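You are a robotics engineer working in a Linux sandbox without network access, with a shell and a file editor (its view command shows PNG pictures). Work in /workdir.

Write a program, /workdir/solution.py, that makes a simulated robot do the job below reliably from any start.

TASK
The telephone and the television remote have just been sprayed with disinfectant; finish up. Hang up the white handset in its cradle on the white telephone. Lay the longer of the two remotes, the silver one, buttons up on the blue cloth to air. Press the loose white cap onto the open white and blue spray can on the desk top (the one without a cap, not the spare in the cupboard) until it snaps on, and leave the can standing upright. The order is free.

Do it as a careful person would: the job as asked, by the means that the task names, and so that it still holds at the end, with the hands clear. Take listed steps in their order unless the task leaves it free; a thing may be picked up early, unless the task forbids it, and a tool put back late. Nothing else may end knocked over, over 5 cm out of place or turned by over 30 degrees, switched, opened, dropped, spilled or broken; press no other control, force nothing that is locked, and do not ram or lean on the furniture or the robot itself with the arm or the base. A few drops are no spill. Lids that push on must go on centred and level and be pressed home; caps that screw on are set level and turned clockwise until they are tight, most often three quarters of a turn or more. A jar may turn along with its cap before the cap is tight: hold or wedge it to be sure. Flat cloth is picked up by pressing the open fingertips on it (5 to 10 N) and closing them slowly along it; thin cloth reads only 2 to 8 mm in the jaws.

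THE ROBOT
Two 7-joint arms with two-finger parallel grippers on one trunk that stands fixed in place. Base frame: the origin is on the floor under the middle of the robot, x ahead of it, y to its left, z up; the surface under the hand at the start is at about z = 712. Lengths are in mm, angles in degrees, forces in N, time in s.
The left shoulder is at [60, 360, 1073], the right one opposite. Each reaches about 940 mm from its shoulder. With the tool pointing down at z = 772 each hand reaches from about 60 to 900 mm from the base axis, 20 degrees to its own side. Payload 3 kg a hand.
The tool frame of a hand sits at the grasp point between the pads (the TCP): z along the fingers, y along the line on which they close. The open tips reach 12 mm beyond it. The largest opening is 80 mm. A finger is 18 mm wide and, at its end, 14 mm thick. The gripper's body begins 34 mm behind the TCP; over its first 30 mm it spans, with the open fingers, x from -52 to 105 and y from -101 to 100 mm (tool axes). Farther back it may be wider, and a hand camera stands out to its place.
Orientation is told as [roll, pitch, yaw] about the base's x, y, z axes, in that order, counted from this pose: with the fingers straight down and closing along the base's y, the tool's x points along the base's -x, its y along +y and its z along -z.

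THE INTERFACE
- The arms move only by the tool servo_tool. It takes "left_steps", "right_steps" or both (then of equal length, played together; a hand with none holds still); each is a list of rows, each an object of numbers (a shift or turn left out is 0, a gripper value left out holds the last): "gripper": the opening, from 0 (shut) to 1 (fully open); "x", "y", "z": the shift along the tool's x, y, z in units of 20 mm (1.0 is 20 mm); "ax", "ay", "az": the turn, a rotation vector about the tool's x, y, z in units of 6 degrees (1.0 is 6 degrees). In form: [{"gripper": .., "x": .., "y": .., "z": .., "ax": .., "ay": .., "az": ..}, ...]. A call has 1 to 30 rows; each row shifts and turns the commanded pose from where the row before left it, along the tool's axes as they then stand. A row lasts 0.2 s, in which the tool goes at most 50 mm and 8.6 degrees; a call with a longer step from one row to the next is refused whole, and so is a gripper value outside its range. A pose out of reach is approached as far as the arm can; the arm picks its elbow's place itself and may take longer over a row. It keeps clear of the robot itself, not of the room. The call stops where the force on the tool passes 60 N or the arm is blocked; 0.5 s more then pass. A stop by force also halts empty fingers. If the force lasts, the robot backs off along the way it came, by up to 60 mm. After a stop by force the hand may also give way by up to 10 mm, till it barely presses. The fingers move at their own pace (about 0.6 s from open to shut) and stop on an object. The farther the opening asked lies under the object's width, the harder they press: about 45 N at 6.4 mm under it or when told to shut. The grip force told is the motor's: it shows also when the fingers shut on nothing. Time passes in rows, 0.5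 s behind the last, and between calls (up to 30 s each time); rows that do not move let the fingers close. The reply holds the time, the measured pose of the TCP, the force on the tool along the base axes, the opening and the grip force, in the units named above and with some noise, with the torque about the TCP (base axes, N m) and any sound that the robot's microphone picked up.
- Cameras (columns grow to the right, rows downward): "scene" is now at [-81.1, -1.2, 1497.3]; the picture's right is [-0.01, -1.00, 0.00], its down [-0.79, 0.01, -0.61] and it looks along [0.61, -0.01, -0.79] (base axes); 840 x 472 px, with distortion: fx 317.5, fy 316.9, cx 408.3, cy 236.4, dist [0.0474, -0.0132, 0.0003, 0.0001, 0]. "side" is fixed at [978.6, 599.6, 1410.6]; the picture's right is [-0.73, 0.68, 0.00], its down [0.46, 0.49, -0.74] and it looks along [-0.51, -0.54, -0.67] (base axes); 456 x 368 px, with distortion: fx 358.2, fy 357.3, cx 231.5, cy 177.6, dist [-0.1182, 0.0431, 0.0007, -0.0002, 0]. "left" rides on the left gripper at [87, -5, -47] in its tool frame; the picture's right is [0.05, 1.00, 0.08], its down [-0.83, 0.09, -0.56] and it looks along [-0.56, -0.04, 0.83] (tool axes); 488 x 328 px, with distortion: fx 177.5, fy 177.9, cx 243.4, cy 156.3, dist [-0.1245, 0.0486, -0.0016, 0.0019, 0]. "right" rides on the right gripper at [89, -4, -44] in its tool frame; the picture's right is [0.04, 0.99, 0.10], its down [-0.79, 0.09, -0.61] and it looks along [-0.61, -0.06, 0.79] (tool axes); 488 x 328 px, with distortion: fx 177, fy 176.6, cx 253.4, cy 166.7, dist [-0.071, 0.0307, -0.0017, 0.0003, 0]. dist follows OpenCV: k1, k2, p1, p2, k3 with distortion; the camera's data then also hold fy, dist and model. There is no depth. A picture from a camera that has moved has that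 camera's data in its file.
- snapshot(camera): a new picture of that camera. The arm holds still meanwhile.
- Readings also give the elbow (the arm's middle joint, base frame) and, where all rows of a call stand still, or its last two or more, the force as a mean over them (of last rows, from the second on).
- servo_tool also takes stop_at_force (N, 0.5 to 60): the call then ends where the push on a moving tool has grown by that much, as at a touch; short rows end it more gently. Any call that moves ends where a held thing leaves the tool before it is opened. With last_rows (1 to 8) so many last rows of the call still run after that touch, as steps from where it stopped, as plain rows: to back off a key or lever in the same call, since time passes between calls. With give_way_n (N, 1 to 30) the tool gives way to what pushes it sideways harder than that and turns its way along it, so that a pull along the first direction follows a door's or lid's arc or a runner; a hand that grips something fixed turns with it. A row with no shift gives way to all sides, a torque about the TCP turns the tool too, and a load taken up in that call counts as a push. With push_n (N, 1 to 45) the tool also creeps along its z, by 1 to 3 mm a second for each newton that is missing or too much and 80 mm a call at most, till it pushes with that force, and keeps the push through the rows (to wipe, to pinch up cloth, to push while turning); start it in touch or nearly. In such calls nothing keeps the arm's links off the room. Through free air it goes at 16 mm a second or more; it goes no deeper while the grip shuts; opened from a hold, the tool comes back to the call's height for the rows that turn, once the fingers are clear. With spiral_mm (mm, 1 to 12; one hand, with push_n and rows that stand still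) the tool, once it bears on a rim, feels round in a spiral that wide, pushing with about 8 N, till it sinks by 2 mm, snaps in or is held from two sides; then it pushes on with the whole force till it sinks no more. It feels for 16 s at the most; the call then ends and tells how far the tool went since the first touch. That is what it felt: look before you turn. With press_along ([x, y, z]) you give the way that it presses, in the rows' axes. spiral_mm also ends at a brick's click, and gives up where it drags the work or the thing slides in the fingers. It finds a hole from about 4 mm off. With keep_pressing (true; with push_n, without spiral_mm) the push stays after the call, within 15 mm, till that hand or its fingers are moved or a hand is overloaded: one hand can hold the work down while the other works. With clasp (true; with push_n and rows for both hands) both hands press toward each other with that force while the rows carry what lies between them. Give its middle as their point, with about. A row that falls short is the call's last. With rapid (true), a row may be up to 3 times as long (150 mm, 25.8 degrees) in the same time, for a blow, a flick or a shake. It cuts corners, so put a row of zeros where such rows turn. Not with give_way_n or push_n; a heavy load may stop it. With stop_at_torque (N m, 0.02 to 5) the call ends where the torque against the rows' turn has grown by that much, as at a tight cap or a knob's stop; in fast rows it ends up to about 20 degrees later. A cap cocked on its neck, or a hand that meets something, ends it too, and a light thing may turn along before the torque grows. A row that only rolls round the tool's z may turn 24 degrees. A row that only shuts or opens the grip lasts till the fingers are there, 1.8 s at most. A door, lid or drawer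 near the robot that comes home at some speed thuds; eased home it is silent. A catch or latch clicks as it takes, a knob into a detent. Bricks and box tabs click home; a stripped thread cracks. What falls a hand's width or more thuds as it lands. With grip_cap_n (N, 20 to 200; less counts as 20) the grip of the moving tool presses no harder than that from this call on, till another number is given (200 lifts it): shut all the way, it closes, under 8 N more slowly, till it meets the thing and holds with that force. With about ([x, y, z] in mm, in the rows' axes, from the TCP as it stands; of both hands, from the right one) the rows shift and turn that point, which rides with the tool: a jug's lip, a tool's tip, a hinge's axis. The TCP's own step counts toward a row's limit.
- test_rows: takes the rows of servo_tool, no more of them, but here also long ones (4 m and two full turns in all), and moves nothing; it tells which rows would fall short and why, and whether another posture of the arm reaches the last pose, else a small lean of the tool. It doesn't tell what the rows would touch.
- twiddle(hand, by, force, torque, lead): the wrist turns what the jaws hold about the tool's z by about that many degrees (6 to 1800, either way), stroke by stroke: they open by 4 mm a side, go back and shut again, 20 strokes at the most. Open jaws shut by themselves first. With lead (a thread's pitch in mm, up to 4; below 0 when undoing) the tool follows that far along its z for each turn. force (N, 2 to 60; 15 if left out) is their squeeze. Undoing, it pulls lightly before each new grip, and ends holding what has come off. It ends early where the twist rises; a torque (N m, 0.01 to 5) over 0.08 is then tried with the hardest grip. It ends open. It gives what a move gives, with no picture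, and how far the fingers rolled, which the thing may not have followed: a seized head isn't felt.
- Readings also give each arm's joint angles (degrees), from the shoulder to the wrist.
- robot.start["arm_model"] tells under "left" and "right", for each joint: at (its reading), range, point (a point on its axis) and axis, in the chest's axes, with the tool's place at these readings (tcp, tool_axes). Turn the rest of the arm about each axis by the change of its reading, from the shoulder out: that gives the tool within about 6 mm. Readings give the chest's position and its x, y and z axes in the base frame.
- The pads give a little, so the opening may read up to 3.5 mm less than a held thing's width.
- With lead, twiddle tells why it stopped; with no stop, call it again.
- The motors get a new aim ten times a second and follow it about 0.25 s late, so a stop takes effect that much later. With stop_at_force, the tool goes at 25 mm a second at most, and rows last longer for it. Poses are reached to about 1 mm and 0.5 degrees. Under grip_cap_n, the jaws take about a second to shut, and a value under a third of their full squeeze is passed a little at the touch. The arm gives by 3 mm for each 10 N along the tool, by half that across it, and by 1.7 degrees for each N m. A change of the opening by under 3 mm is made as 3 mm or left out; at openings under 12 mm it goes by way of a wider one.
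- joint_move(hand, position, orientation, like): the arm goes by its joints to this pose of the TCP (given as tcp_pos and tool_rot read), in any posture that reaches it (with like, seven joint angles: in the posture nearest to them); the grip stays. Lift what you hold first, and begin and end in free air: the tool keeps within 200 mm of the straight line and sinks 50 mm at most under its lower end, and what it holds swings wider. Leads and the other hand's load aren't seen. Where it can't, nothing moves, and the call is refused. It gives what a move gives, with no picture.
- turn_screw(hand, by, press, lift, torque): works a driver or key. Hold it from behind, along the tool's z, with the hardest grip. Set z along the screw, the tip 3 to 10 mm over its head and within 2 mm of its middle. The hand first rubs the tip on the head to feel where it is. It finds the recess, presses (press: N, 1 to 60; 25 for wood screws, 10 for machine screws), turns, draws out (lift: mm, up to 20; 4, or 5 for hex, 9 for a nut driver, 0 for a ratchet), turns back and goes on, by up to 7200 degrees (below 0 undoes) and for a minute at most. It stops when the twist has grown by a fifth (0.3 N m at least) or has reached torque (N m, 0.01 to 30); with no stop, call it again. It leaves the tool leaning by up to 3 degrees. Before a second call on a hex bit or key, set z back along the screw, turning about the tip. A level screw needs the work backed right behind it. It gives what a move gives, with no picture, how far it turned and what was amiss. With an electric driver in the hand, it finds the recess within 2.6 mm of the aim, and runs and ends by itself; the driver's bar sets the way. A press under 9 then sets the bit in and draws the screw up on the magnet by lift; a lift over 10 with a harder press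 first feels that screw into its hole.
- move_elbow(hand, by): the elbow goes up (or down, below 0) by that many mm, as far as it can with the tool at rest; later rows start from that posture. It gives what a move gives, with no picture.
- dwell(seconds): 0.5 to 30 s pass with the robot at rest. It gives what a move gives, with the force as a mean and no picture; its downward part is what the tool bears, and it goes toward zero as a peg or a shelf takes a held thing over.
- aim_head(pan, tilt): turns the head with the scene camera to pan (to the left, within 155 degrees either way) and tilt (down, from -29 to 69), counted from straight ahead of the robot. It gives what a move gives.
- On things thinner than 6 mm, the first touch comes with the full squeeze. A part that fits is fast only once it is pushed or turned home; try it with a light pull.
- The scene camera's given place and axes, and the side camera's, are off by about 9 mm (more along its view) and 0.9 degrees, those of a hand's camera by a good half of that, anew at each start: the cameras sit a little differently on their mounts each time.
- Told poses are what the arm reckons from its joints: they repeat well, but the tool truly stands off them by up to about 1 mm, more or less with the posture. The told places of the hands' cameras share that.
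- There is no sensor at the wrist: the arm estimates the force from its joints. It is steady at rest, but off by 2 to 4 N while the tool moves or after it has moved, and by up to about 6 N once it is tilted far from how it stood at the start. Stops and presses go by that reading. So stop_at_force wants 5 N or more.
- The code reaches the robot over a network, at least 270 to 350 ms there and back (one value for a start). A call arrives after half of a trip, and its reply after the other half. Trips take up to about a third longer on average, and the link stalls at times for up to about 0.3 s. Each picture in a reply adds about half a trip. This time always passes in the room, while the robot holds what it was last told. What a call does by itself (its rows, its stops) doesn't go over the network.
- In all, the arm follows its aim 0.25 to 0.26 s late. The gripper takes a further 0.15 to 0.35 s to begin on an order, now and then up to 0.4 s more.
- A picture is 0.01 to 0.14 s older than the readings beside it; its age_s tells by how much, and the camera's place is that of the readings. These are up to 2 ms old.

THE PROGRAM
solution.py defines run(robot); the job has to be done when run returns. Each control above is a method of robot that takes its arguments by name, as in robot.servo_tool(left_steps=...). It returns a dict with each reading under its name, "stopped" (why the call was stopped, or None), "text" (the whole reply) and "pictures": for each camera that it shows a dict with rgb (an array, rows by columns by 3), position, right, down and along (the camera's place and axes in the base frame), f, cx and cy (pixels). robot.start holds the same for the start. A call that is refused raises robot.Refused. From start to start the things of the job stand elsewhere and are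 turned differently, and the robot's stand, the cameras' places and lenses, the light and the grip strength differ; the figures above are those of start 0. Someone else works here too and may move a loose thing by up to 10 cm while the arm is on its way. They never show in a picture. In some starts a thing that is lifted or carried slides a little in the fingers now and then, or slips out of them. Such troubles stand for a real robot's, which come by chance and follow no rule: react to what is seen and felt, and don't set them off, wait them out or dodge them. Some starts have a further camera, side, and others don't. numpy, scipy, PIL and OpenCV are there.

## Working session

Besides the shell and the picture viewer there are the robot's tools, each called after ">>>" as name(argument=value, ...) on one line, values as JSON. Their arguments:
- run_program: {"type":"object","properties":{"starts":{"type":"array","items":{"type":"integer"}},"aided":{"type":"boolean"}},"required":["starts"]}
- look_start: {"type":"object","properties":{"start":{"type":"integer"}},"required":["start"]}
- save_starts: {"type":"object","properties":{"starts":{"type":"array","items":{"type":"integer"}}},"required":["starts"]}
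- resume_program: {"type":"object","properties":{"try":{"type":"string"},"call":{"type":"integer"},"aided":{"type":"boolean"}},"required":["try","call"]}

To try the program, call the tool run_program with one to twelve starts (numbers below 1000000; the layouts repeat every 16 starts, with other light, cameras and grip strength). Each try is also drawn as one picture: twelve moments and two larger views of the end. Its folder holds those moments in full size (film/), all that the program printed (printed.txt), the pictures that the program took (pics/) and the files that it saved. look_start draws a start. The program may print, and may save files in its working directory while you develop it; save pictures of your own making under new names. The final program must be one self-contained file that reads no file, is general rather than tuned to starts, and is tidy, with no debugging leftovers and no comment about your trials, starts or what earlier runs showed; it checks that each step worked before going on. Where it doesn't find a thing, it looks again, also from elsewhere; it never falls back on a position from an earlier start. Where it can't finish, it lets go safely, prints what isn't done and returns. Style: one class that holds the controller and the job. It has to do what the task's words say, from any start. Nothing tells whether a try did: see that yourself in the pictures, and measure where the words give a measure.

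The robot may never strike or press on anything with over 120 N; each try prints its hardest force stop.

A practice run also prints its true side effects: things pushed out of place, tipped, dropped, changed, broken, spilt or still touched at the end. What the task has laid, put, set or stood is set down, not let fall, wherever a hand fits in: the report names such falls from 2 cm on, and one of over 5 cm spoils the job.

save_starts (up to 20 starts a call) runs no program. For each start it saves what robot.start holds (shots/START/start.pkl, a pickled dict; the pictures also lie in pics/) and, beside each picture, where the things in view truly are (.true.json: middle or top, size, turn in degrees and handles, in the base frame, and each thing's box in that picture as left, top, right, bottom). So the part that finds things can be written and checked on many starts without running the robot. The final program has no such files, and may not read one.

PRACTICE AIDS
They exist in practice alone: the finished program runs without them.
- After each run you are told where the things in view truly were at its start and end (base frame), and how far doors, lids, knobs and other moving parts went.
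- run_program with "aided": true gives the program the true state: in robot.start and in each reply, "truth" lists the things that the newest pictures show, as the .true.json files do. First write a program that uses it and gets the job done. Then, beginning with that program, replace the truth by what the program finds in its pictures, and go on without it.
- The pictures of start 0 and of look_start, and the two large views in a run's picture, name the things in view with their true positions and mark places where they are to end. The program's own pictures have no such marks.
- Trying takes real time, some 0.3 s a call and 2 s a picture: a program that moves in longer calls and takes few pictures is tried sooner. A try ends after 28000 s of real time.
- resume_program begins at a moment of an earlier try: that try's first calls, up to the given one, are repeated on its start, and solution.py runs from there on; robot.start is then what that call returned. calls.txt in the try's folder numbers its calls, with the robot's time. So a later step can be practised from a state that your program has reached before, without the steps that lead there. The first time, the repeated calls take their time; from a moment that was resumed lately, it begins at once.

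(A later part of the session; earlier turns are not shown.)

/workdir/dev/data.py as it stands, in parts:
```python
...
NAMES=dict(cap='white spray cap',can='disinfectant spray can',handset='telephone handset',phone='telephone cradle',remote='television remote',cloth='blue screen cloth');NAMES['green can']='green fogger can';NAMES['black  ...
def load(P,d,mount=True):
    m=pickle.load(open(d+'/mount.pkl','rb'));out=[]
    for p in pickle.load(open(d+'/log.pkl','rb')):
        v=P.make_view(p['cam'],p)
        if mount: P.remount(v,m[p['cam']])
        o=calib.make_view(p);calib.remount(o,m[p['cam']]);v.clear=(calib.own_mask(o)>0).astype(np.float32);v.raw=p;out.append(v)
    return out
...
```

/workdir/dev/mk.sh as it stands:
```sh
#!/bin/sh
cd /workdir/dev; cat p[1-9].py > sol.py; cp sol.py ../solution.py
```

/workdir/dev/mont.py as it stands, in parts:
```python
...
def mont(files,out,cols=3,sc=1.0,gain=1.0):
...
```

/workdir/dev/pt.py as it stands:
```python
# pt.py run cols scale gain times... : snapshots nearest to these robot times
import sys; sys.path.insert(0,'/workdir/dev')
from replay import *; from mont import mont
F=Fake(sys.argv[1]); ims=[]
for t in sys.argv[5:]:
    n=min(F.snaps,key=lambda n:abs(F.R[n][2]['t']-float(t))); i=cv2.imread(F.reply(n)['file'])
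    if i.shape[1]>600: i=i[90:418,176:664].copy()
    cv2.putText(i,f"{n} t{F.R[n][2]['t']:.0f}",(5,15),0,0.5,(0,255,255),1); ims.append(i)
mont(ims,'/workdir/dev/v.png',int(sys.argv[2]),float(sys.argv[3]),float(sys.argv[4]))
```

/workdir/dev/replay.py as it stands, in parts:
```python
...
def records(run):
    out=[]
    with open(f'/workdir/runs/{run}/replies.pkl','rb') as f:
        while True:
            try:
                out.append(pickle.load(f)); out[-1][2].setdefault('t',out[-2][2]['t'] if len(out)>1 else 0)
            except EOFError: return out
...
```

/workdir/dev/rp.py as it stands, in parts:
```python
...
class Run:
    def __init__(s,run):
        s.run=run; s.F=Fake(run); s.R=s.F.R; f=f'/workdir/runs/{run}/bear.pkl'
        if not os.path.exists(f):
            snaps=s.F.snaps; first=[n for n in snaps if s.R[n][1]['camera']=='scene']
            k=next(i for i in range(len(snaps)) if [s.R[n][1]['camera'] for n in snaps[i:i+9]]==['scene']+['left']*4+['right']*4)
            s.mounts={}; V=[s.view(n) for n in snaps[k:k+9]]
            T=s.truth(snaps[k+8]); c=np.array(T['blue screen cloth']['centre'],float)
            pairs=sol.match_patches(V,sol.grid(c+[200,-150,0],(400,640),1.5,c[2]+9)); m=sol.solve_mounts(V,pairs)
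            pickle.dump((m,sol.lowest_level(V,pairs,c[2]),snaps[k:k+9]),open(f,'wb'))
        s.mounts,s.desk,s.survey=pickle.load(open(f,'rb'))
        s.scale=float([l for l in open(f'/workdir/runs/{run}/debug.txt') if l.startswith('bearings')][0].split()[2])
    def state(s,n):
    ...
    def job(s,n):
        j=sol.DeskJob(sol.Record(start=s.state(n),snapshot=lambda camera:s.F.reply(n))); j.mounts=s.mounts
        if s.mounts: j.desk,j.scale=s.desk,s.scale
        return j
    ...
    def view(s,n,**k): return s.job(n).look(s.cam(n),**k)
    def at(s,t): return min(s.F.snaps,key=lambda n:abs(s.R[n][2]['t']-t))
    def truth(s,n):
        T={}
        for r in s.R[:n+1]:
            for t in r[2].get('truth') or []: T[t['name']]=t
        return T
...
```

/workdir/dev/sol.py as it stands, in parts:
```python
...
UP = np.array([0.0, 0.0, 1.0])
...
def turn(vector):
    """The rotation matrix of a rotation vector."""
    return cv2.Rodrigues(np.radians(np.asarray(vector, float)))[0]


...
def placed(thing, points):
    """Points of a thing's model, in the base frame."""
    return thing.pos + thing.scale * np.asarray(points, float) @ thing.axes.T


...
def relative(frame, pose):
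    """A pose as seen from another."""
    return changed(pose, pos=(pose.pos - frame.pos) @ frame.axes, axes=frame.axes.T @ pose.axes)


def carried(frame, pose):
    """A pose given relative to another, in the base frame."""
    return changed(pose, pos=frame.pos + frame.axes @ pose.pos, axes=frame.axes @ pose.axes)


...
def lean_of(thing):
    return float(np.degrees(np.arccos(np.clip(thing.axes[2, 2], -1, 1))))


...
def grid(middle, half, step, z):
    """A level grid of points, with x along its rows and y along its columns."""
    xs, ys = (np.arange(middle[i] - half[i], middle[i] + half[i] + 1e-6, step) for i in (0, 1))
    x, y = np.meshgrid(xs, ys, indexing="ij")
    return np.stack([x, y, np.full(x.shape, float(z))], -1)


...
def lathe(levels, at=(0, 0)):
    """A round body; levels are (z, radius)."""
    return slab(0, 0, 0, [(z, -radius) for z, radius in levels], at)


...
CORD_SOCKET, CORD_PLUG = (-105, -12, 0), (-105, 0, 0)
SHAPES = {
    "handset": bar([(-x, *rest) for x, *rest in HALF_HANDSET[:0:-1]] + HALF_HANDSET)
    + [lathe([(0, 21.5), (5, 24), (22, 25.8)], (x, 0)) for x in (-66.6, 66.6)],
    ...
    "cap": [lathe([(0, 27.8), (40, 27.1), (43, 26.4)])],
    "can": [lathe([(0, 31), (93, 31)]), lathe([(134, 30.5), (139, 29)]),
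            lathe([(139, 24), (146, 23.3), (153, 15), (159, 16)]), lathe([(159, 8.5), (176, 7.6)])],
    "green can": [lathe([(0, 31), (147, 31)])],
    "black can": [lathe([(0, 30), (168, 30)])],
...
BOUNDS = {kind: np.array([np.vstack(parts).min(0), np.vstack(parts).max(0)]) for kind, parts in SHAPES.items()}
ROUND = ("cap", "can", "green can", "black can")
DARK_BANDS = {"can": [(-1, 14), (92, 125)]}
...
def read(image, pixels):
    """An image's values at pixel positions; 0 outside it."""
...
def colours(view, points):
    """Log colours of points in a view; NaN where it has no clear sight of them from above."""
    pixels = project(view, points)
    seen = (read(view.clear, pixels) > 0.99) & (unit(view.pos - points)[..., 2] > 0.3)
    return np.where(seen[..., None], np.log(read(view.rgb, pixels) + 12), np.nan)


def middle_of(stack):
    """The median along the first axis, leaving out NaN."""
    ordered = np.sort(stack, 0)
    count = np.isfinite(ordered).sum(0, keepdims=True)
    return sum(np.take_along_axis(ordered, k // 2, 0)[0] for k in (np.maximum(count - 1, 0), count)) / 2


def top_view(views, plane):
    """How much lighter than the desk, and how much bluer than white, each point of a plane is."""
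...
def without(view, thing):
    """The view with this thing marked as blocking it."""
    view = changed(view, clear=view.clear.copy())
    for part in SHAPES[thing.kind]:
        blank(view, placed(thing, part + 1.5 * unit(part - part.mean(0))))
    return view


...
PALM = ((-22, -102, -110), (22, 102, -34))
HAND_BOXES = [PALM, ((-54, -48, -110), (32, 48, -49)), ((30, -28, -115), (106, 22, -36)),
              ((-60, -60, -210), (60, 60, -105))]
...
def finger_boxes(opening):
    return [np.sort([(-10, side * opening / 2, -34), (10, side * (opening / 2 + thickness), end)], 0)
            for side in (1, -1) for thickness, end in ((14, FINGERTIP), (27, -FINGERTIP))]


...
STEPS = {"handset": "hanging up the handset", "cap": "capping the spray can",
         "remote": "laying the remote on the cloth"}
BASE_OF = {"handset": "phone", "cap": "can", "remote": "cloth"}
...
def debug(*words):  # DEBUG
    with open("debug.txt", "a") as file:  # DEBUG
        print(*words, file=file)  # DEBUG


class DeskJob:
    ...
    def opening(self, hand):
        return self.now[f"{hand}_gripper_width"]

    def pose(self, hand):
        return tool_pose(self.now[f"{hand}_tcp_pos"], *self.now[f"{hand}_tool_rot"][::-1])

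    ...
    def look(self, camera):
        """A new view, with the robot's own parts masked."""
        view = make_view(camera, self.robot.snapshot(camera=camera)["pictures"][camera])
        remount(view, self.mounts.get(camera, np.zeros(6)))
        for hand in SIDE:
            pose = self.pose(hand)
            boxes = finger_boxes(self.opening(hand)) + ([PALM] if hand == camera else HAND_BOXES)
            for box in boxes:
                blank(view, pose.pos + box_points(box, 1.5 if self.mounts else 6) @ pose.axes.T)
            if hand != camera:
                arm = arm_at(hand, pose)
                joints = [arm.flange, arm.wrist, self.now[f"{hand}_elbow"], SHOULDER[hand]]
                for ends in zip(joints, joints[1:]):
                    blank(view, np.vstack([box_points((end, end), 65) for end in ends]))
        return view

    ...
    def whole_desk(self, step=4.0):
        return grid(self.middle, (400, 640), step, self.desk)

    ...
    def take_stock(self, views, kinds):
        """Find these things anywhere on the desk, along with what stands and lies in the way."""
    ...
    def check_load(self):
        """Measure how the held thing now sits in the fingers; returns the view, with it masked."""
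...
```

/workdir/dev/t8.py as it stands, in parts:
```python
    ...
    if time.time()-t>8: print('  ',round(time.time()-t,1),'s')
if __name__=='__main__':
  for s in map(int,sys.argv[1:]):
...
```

View /workdir/dev/v.png

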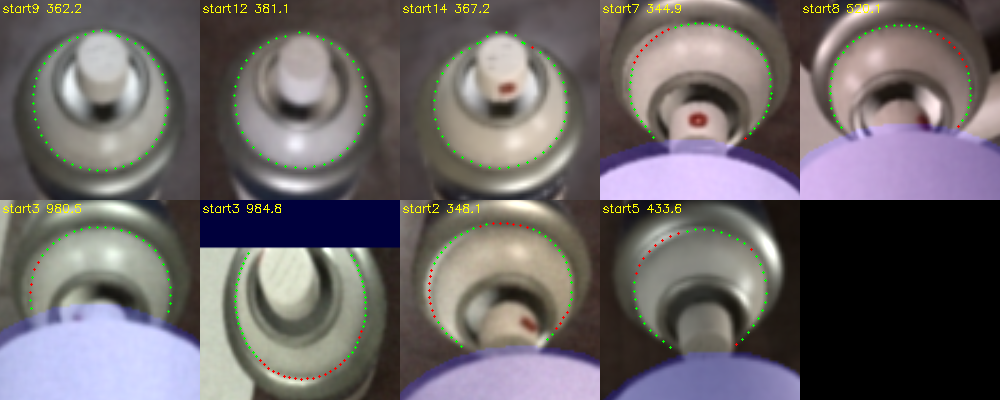

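```bash
cd /workdir/dev && python - <<'E'
s=open('p1.py').read()
s=s.replace('''SHAPES = {
''','''DOME = [lathe([(143, 23.5), (146, 23), (153, 15), (159, 16)]), lathe([(159, 8.5), (176, 7.6)])]
SHAPES = {
''')
s=s.replace('''    "can": [lathe([(0, 31), (93, 31)]), lathe([(134, 30.5), (139, 29)]),
            lathe([(139, 24), (146, 23.3), (153, 15), (159, 16)]), lathe([(159, 8.5), (176, 7.6)])],
''','''    "can": [lathe([(0, 31), (93, 31)]), lathe([(134, 30.5), (139, 29)]), *DOME],
    "dome": DOME,
''')
s=s.replace('ROUND = ("cap", "can", ','ROUND = ("cap", "can", "dome", ')
open('p1.py','w').write(s)
s=open('p4.py').read()
s=s.replace('''            boxes = finger_boxes(self.opening(hand)) + ([PALM] if hand == camera else HAND_BOXES)
            for box in boxes:
''','''            fingers = [] if self.load else finger_boxes(self.opening(hand))
            for box in fingers + ([PALM] if hand == camera else HAND_BOXES):
''')
s=s.replace('''"""A new view, with the robot's own parts masked."""''','''"""A new view, with the robot's own parts masked. The fingers don't hide what they hold."""''')
open('p4.py','w').write(s)
E
sh mk.sh; cat > t12.py <<'E'
# check_load against truth
from rp import *
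from sol import *
import sys
def episodes(run):
    r=Run(run); L=[l for l in open(f'/workdir/runs/{run}/debug.txt')]; out=[]; last={}
    for l in L:
        w=l.replace('[',' ').replace(']',' ').split()
        if w[0]=='follow': last[w[2]]=Record(kind=w[2],pos=np.array(w[3:6],float),axes=turn(UP*float(w[9])),scale=r.scale,t=float(w[1]))
        if w[0]=='take':
            th=last[w[1]]; n=next(i for i,x in enumerate(r.R) if x[2]['t']>th.t and [{'gripper':0.0}] in x[1].values()); hand=list(r.R[n][1])[0][:-6]
            out.append((hand,relative(r.job(n).pose(hand),th),[]))
        if w[0]=='load': out[-1][2].append(r.at(float(w[1])))
    return r,out
OFF={'cap':(0,0,21.5),'handset':(-1.4,0,21),'remote':(0,0,11.3)}
if __name__=='__main__':
  for run in sys.argv[1:]:
    r,eps=episodes(run)
    for hand,held,ns in eps:
        if not ns: continue
        row=[]
        for n in ns[:8]:
            j=r.job(n); j.load=Record(hand=hand,held=held); j.check_load(); held=j.load.held; tool=j.pose(hand)
            T={t['name']:t for t in r.R[n][2].get('truth') or []}.get(NAMES[held.kind])
            e=placed(carried(tool,held),OFF[held.kind])-T['centre'] if T else np.full(3,np.nan)
            row.append(f"{np.hypot(*e[:2]):.0f}/{e[2]:+.0f}/{lean_of(carried(tool,held))-(T or {}).get('tilt',np.nan):+.0f}:{getattr(held,'support',0):.2f}")
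        print(run,held.kind,round(180-lean_of(tool)),' '.join(row))
E
(python t12.py 015_start9 015_start12 015_start14 015_start7 > /tmp/a.txt 2>&1 & python t12.py 015_start8 014_start3 014_start2 014_start5 014_start6 > /tmp/b.txt 2>&1; wait); cat /tmp/a.txt /tmp/b.txt
```

```text
015_start9 handset 1 1/+1/+0:0.68 2/+0/+0:0.76 1/+1/-1:0.65 2/+1/+0:0.71
015_start9 cap 37 1/-0/+1:0.87 1/+0/+1:0.83 2/+0/+0:0.82 1/-0/+1:0.93 1/-0/+1:0.93 1/-0/+1:0.92 1/-0/+1:0.81 1/-0/+0:0.93
015_start9 cap 37 2/+0/+1:0.91 1/+0/+1:0.86 1/+0/+1:0.82 1/-0/+0:0.97 2/-0/+1:0.99 1/+0/+1:1.00
015_start9 cap 36 2/-0/+0:0.81 2/+0/-1:0.83 1/-1/-1:0.81 1/+0/+0:0.97 2/+0/+0:0.98 2/+0/+1:0.98
015_start9 cap 36 1/-1/+1:0.90 2/-0/+0:0.93 1/+0/+0:0.81 1/-0/+2:0.94
015_start9 remote 1 1/+1/+1:0.84 1/+2/+0:0.90 1/+1/-1:0.97
015_start12 handset 13 0/-2/-0:0.79 1/-1/-1:0.87 1/-1/+0:0.93
015_start12 handset 31 2/-1/+0:0.75 2/-2/-1:0.78 1/-1/-1:0.75 1/+2/+2:0.63
015_start12 cap 36 1/+0/+0:0.74 0/-0/-1:0.73 1/+0/+0:0.77 1/-0/+0:0.70
015_start12 remote 1 1/+1/+0:0.82 1/+1/-1:0.90 1/+1/-0:0.97
015_start14 handset 18 0/-2/-1:0.66 1/-1/-1:0.83 1/-2/-1:0.79 0/-1/-1:0.67
015_start14 cap 48 1/-0/+0:1.00 1/+0/+0:0.98 0/-1/+0:0.93 1/+0/+0:0.99
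015_start14 remote 11 7/+0/+1:0.78 7/+1/-1:0.79 7/+0/-1:0.87
015_start7 handset 1 1/-0/+0:0.84 1/+0/+1:0.87 1/-1/+0:0.75 2/-1/+0:0.72
015_start7 cap 1 1/+1/+0:0.98 1/+0/+0:0.99 1/+0/+0:0.98
015_start7 remote 3 1/+1/+1:0.84 1/+1/-1:0.90 1/+1/-1:0.93
015_start8 cap 1 1/-1/+0:0.70 0/-1/+0:0.70 1/-1/+0:0.76
015_start8 remote 1 2/-0/+0:0.78 3/-0/-1:0.78 3/-1/-1:0.89
014_start3 handset 0 2/-3/+0:0.91 2/-2/-0:0.95 2/-3/+0:0.95 1/-1/+0:0.90 2/-2/+0:0.94 1/-2/+0:0.96 2/-2/+0:0.97 2/-2/+0:0.91
014_start3 handset 0 1/-2/+0:0.91 1/-2/+0:0.94 1/-3/+0:0.92 2/-2/+0:0.94 2/-2/+0:0.96 1/-2/+0:0.97 1/-1/+0:0.93 1/-2/+0:0.97
014_start3 handset 0 1/-2/+0:0.90 2/-2/+0:0.94 1/-2/+0:0.92 2/-2/+0:0.93 2/-2/+0:0.91 1/-2/+0:0.94 2/-2/+0:0.97 2/-2/+0:0.97
014_start3 handset 0 4/-1/+0:0.81 4/-1/+0:0.89 4/-2/+0:0.75 4/-1/+0:0.75
014_start3 cap 8 2/-1/+2:0.77 2/-2/-3:0.78 3/-1/-3:0.78 3/-2/-3:0.79 2/-1/-1:1.00 2/-1/-1:0.98
014_start3 cap 17 2/-0/+1:0.70 2/-2/-0:0.81 3/-1/-1:0.80 3/-2/-0:0.89 2/-1/-1:0.80 2/-2/-1:0.87 2/-1/-1:0.75 2/-2/-0:0.91
014_start3 remote 1 1/-1/+1:0.78 1/-1/-1:0.85 1/-1/-1:0.93
014_start2 handset 0 1/+0/+0:0.79 1/-0/+0:0.84 1/+0/+1:0.55 1/-0/+1:0.53
014_start2 cap 0 0/-0/+0:0.91 1/-0/+1:0.91 1/-0/+1:0.93
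014_start2 remote 1 2/+0/+1:0.83 2/+0/+1:0.89 2/-0/-1:0.80
014_start5 handset 3 0/+0/-0:0.75 1/-0/-0:0.91 0/-0/+0:0.67 1/-0/+0:0.69
014_start5 cap 1 1/-0/+0:0.89 1/-1/-0:0.87 1/-1/+0:0.94
014_start5 remote 3 0/+1/+1:0.84 0/+1/-1:0.74 1/+1/-1:0.68
014_start6 handset 25 1/-2/+1:0.80 2/-2/+0:0.84 1/-2/+0:0.80 1/-2/+1:0.76
014_start6 cap 45 1/-0/+1:1.00 1/-0/+0:1.00 1/-1/+0:0.91
014_start6 remote 19 11/+1/+2:0.90 3/+2/-1:0.93 3/+1/-1:0.86
```

```bash
cd /workdir/runs && for s in 12 14; do echo "== $s"; grep -v "^load\|^find\|^eased\|^press\|^follow .* \(can\|cap\)" 015_start$s/debug.txt | cut -c1-170; done
```

```text
== 12
bearings 777.7 1.098 {'can': [892.0, -121.0, 777.0], 'green can': [668.0, 28.0, 778.0], 'black can 0': [628.0, -464.0, 778.0], 'black can 1': [684.0, -584.0, 778.0]}
plan handset True left  cost 124 at [42.  0. 34.] 46 [-142.   10.    0.] [-2. 10.  0.] to [660. 358. 778.] -2 0 None 702 593
in place? 106.0 handset [-103.5 -248.5  -35.2] 0.0 set() None
follow 115.6 handset [840.7  87.1 776.9] [ 0.3 -0.9  0. ] -141.9 lean 0.0 0.99 116
follow 124.1 handset [841.3  87.  776.9] [ 0.6 -0.2  0. ] -142.0 lean 0.0 0.98 207
follow 129.0 handset [841.9  87.  776.9] [0.6 0.1 0. ] -142.0 lean 0.0 0.72 254
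take handset 45.9 46.0 23.1 [0.1 0.2 0. ]
carry 152.4 150 [2.3, -1.8, -1.6]
touch 170.1 handset True [ 0.9  0.6 -2.4] [-0.8, -1.4, 1.7]
put 171.5 handset [ 0.8  0.5 -2.4] [-0.1, -1.1, 5.7]
follow 204.7 handset [659.9 358.  777.1] [-1.3 -0.5  1.8] -2.2 lean 0.1 1.0 333
in place? 204.7 handset [-284.    21.5  -35.1] 0.1 set() None
plan handset True left  cost 18 at [-31.   0.  34.] 43 [-182.   32.    0.] [-185.   32.    0.] to [944. 337. 812.] -5 0 phone 407 676
in place? 204.7 handset [-284.    21.5  -35.1] 0.1 set() None
follow 219.8 handset [659.8 358.4 777.1] [-0.1  0.4  0. ] -2.2 lean 0.1 1.0 107
follow 228.3 handset [660.4 358.1 777.1] [ 0.6 -0.3  0. ] -2.2 lean 0.1 0.97 182
follow 233.1 handset [659.2 358.2 777.1] [-1.2  0.1  0. ] -2.1 lean 0.1 0.99 197
take handset 43.6 43.0 23.1 [0.6 0.1 0. ]
carry 253.8 150 [-2.3, -0.8, -2.1]
run-up (-150, 60, 0) 212 [-1.4, -2.5, -3.1]
follow 276.3 phone [938.9 287.6 777. ] [-0.6 -0.8  0. ] -4.8 lean 0.0 1.0 80
heard 287.0 click
touch 287.0 handset True [ 0.6 -0.1  1.5] [-0.4, -2.6, 1.8]
put 288.4 handset [ 0.8 -0.1  1.6] [-0.9, -3.0, 6.0]
follow 321.4 handset [942.8 334.8 813.5] [-1.2 -0.8 -0.3] -4.3 lean 0.6 0.67 335
follow 321.4 phone [939.9 287.8 777.6] [1.  0.2 0.6] -4.9 lean 0.2 0.95 281
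in place? 321.4 handset [-1.8 -1.1  0.8] 0.6 {'handset'} None
plan cap True right  cost 20 at [-2.  4. 32.] 59 [117.  36.   0.] [180.  36.   0.] to [ 892. -121.  930.] 60 0 can 603 672
in place? 328.2 cap [-328.9  167.1 -152.7] 0.0 {'handset'} None
take cap 59.1 58.7 22.5 [0.2 0.2 0.5]
carry 373.7 260 [0.9, 0.1, 0.5]
touch 397.3 cap True [-0.1 -0.   1.3] [0.8, 1.8, 3.0]
put 398.8 cap [-0.3 -0.3  1. ] [0.7, 0.5, 5.8]
heard 401.6 snap
in place? 432.9 cap [ 0.2 -0.   0. ] 0.6 {'cap', 'handset'} None
missed right 439.9 [2.4 2.2 3.5] [-0.2 -0.   0.2] [ 330. -600. 1150.]
plan remote True left  cost 0 at [ 0.  0. 16.] 51 [-0.  0.  0.] [-49.   0.   0.] to [621. 197. 783.] -49 0 cloth 661 501
follow 457.2 remote [ 553.8 -197.4  778.2] [-0.4 -0.2  0. ] -0.9 lean 0.0 0.87 89
follow 466.3 remote [ 555.  -197.3  778.2] [1.2 0.1 0. ] -0.9 lean 0.0 0.58 152
follow 471.2 remote [ 555.2 -197.3  778.2] [ 0.3 -0.   0. ] -0.9 lean 0.0 0.45 210
take remote 51.5 51.1 23.2 [0.6 0.6 0.2]
carry 494.1 200 [-1.0, -3.7, -2.3]
touch 512.3 remote True [-0.4 -0.3  0.5] [-1.2, -2.0, -0.6]
put 513.7 remote [-0.2 -0.2 -0.8] [-2.7, -0.6, 5.9]
follow 546.0 remote [618.8 196.4 782.9] [-2.  -0.3  1. ] -48.4 lean 0.5 0.96 280
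in place? 546.0 remote [-2.1  3.5  0.2] 0.5 {'cap', 'handset'} True
== 14
missed left 62.8 [ 2.  -0.5  3.6] [ 0.1 -0.3 -0.2] [ 330.  600. 1150.]
bearings 796.9 1.101 {'can': [898.0, 8.0, 799.0], 'green can': [661.0, 30.0, 797.0], 'black can 0': [685.0, -450.0, 797.0]}
plan handset True left slid cost 61 at [31.  0. 34.] 43 [90. 25.  0.] [90. 25.  0.] to [714. 451. 797.] 90 0 None 652 601
in place? 107.7 handset [-131.8 -309.4  -35.8] 0.0 set() None
follow 116.2 handset [774.4  60.4 796.2] [ 0.3 -0.2  0. ] 89.9 lean 0.0 0.99 130
follow 124.7 handset [773.9  60.6 796.2] [-0.5  0.2  0. ] 89.9 lean 0.0 0.84 241
follow 129.5 handset [773.9  60.4 796.2] [-0.  -0.2  0. ] 89.9 lean 0.0 0.98 282
take handset 43.9 43.1 60.9 [ 0.7 -0.9 -0.2]
dragged [-0.3 -0.8 -0.6] [0.9, -3.0, 3.4]
missed left 151.0 [-3.5  0.1  2.4] [ 0.1  0.3 -0.3] [714. 479. 871.]
follow 185.5 handset [713.8 448.8 796.9] [ 0.  -1.   0.6] 87.8 lean 0.5 0.12 420
in place? 185.5 handset [-195.2   29.8  -35.6] 0.0 set() None
plan handset True left  cost 12 at [-17.   0.  34.] 42 [-108.   18.    0.] [-179.   18.    0.] to [906. 370. 832.] 1 0 phone 542 683
in place? 185.5 handset [-195.2   29.8  -35.6] 0.0 set() None
follow 199.4 handset [710.6 399.  796.4] [-0.1 -0.8  0. ] 72.2 lean 0.0 0.98 136
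follow 208.0 handset [711.1 399.4 796.4] [0.5 0.4 0. ] 72.2 lean 0.0 0.95 228
follow 212.9 handset [711.4 399.6 796.4] [0.3 0.2 0. ] 72.1 lean 0.0 0.98 297
take handset 41.9 41.9 61.2 [-0.1  0.4 -0.1]
carry 233.3 150 [1.0, 1.0, -2.6]
run-up (-150, 60, 0) 212 [-0.1, 0.7, -2.0]
follow 256.6 phone [909.2 333.8 796.8] [ 2.8 12.3  0. ] -8.5 lean 0.0 1.0 138
heard 268.1 click
touch 268.1 handset True [1.2 0.7 0.7] [0.7, 0.0, 0.0]
put 269.5 handset [ 1.4 -0.2 -0.4] [-0.2, -0.1, 4.2]
follow 302.8 handset [917.6 380.6 832.2] [-0.7 -1.   0.5] -6.6 lean 0.2 0.79 434
follow 302.8 phone [909.1 334.  796.8] [-0.1  0.2  0. ] -8.6 lean 0.6 0.95 370
in place? 302.8 handset [ 0.6 -1.2  0.2] 0.2 {'handset'} None
plan cap True left  cost 32 at [-5.  2. 31.] 59 [-204.   48.    0.] [-200.   48.    0.] to [898.   8. 952.] 0 0 can 404 692
in place? 302.8 cap [-343.6   42.1 -154.1] 0.0 {'handset'} None
take cap 59.4 58.9 61.1 [ 0.4 -0.1  0.4]
carry 360.1 261 [-0.6, -1.3, -1.8]
touch 383.1 cap True [-0.5  0.1  1.5] [0.0, -0.8, -1.9]
put 384.5 cap [-0.5  0.1  0.5] [-1.4, 0.2, 7.1]
heard 387.4 snap
missed left 394.2 [-3.7 -0.5  4.3] [-0.1 -0.7  0.1] [ 893.   12. 1022.]
in place? 421.9 cap [ 0.4 -0.1 -1.1] 0.7 {'handset', 'cap'} None
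plan remote True right  cost 2 at [-17.   0.  17.] 51 [83.  0.  0.] [45.  0.  0.] to [597. 196. 802.] 45 0 cloth 433 670
follow 442.1 remote [ 578.2 -311.5  796.5] [-0.7 -1.3  0. ] 84.0 lean 0.0 0.8 106
follow 451.2 remote [ 579.1 -312.5  796.5] [ 0.9 -1.   0. ] 82.6 lean 0.0 0.72 188
follow 456.0 remote [ 579.1 -311.9  796.5] [0.  0.6 0. ] 82.6 lean 0.0 0.67 230
TROUBLE 461.2 the right hand met something on its way
follow 496.0 remote [ 578.8 -311.4  797.1] [-0.3  0.6  0.6] 83.4 lean 1.0 0.88 330
in place? 524.8 remote [  -3.  -525.1   -4.7] 1.0 {'handset', 'cap'} True
plan remote True right  cost 2 at [ 0.  0. 17.] 51 [83. 10.  0.] [156.  10.   0.] to [582. 214. 802.] 156 0 cloth 445 680
follow 543.1 remote [ 579.4 -312.   797.1] [ 0.6 -0.6  0. ] 82.5 lean 1.0 0.81 101
follow 552.3 remote [ 579.2 -312.4  797.1] [-0.1 -0.4  0. ] 82.7 lean 1.0 0.7 192
follow 557.1 remote [ 579.3 -310.   797.1] [0.1 2.4 0. ] 82.9 lean 1.0 0.47 241
take remote 51.2 51.2 61.6 [ 0.8 -0.4 -0.1]
carry 582.7 200 [0.8, 0.2, -1.3]
touch 601.2 remote True [0.3 0.4 0.7] [1.0, 0.3, 0.9]
put 602.6 remote [ 0.   0.5 -0.1] [0.4, -0.9, 4.5]
missed right 608.5 [-1.2  0.2  4.1] [-0.3  0.4 -0.1] [582. 214. 860.]
follow 634.8 remote [581.1 213.5 802.9] [-0.6 -0.8  1.1] 156.1 lean 0.4 0.88 324
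in place? 634.8 remote [ 0.3 -3.5  1. ] 0.4 {'handset', 'cap'} True
```

View /workdir/runs/015_start14/film.png

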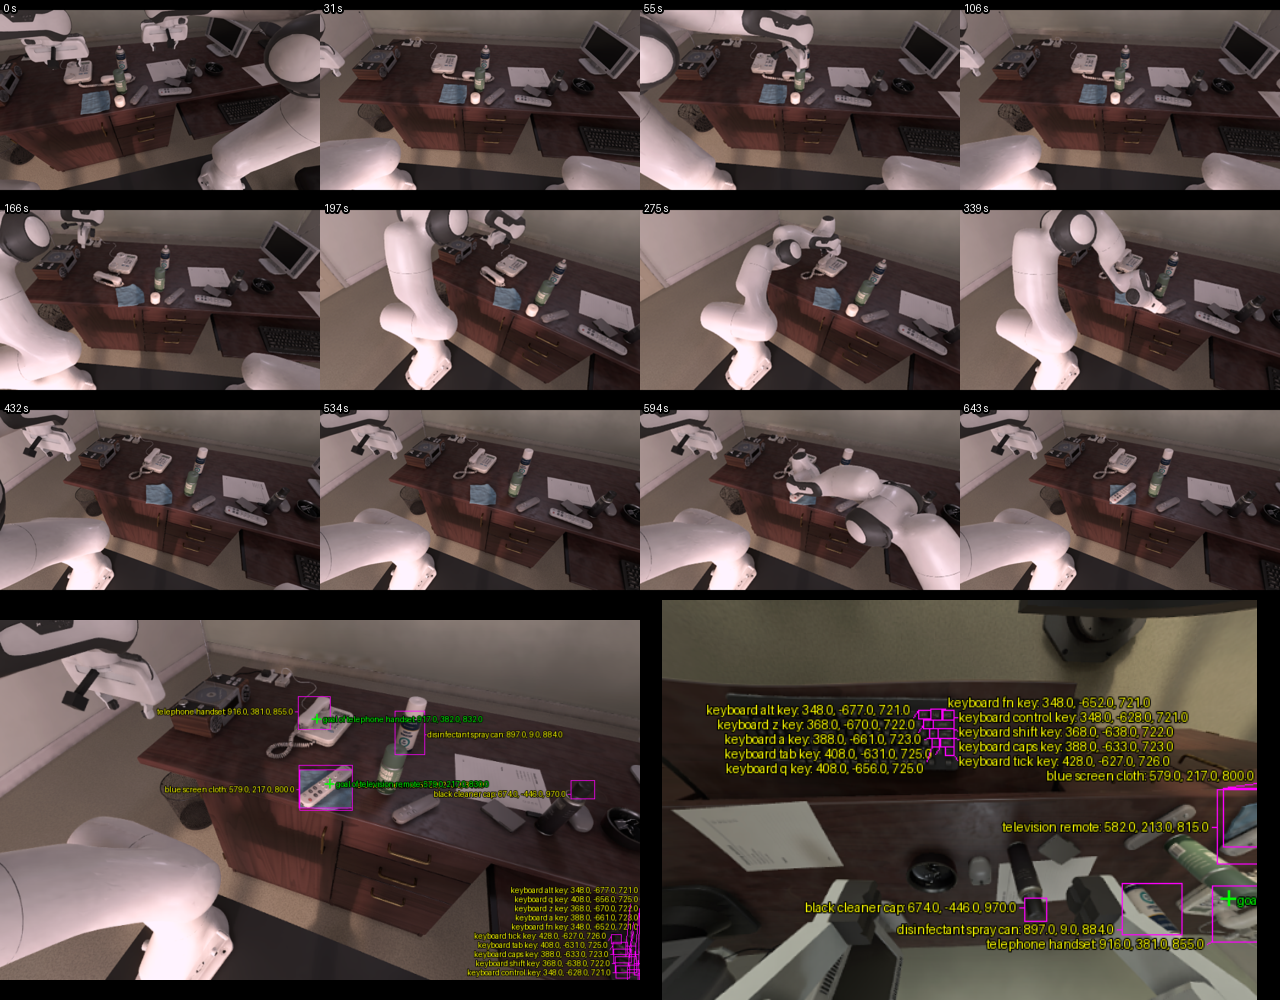

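```bash
cd /workdir/dev && cat > tr.py <<'E'
# tr.py run name... : changes of true places over a run
import sys; sys.path.insert(0,'/workdir/dev')
from replay import *; import numpy as np
from data import NAMES
last={}
for n,a,r in records(sys.argv[1]):
    for t in r.get('truth') or []:
        if t['name'] in [NAMES.get(k,k) for k in sys.argv[2:]]:
            v=np.r_[t.get('centre',t.get('top')),t.get('yaw') or 0,t.get('tilt') or 0]
            if t['name'] not in last or abs(v-last[t['name']]).max()>2.5: print(r['t'],t['name'],v.tolist()); last[t['name']]=v
E
python tr.py 015_start7 cloth; python tr.py 015_start14 cloth phone; python - <<'E'
from rp import *
R=records('015_start14')
for n,a,r in R:
    if 455<r['t']<463: print(n,r['t'],r.get('right_tcp_pos'),r.get('right_force'),r.get('right_ft_torque'),r.get('right_gripper_width'),(r.get('stopped') or '')[:80])
E
python pt.py 015_start14 3 0.9 1.4 451 456 557
```

```text
0.0 blue screen cloth [462.0, 22.0, 786.0, 0.0, 0.0]
135.4 blue screen cloth [452.0, 29.0, 786.0, 0.0, 0.0]
0.0 telephone cradle [906.0, 370.0, 832.0, -89.0, 0.0]
0.0 blue screen cloth [597.0, 194.0, 800.0, 0.0, 0.0]
144.8 telephone cradle [917.0, 382.0, 832.0, -99.0, 0.0]
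144.8 blue screen cloth [578.0, 217.0, 802.0, 0.0, 0.0]
dwell 456.0 [576.6, -328.9, 848.0] [1.4, 1.0, 2.1] [-0.07, 0.25, -0.04] 69.0 
snapshot 456.0 None None None None 
servo_tool 457.9 [576.8, -328.4, 835.0] [0.7, 0.3, 1.5] [-0.1, 0.08, 0.03] 69.0 
dwell 459.2 [576.8, -328.5, 835.1] [0.7, 0.3, 1.4] [-0.09, 0.07, 0.03] 69.0 
servo_tool 461.2 [578.5, -328.6, 820.3] [-0.7, 0.7, 2.3] [-0.14, -0.16, 0.05] 69.0 stopped in row 3 (right hand): the force on the tool changed by as much as was a
```

View /workdir/dev/v.png

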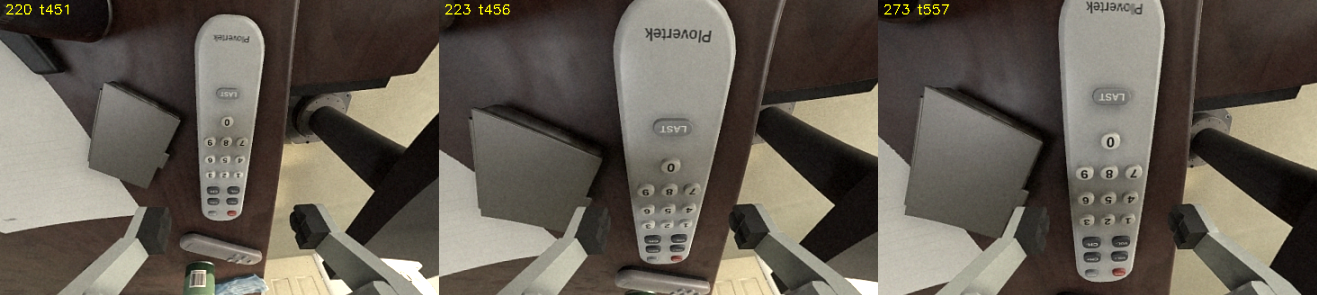

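```bash
cd /workdir/dev && cat > t13.py <<'E'
# stock(run): job after take_stock on the recorded survey (cached)
from rp import *
from sol import *
def stock(run,fresh=False):
    r=Run(run); j=r.job(r.survey[-1]); j.views=[r.view(n) for n in r.survey]; f=f'/workdir/runs/{run}/stock.pkl'
    j.middle=np.array(r.truth(r.survey[-1])['blue screen cloth']['centre'],float)+[200,-150,0]
    if fresh or not os.path.exists(f):
        j.take_stock(j.views,[*STEPS,*BASE_OF.values()]); pickle.dump(j.things,open(f,'wb'))
    else:
        j.things=pickle.load(open(f,'rb')); j.take_stock(j.views,[])
    j.park=lambda h:0; j.can_follow=lambda h,w:True; j.head_view=lambda p:j.views[0]
    return j
def topimg(j,views,step=2.0):
    g=grid(j.middle+[-20,0,0],(300,520),step,j.desk+8); im=middle_of([colours(v,g) for v in views]); im=np.exp(np.nan_to_num(im,nan=0))
    im=np.clip(im*240/np.percentile(im,99.5),0,255).astype(np.uint8)[::-1,::-1,::-1].copy()
    return im,lambda P:np.round((g[-1,-1,:2]-np.atleast_2d(P)[:,:2])[:,::-1]/step).astype(np.int32)
if __name__=='__main__':
    ims=[]
    for run in sys.argv[1:]:
        j=stock(run); V=j.views
        for t in j.things.values():
            if t: V=[without(v,t) for v in V]
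        im,px=topimg(j,V); desk=j.whole_desk(); light,_=top_view(V,desk+UP*8)
        for p in px(desk[binary_opening(light>0.3,iterations=1)][::2]): cv2.circle(im,tuple(p),0,(0,255,0),-1)
        for p in px(j.clutter): cv2.circle(im,tuple(p),1,(0,0,255),-1)
        ims.append(im)
    mont(ims,'v.png',3)
E
python t13.py 015_start7 015_start8 015_start9 015_start12 015_start14 014_start3
```

```text
(no output)
```

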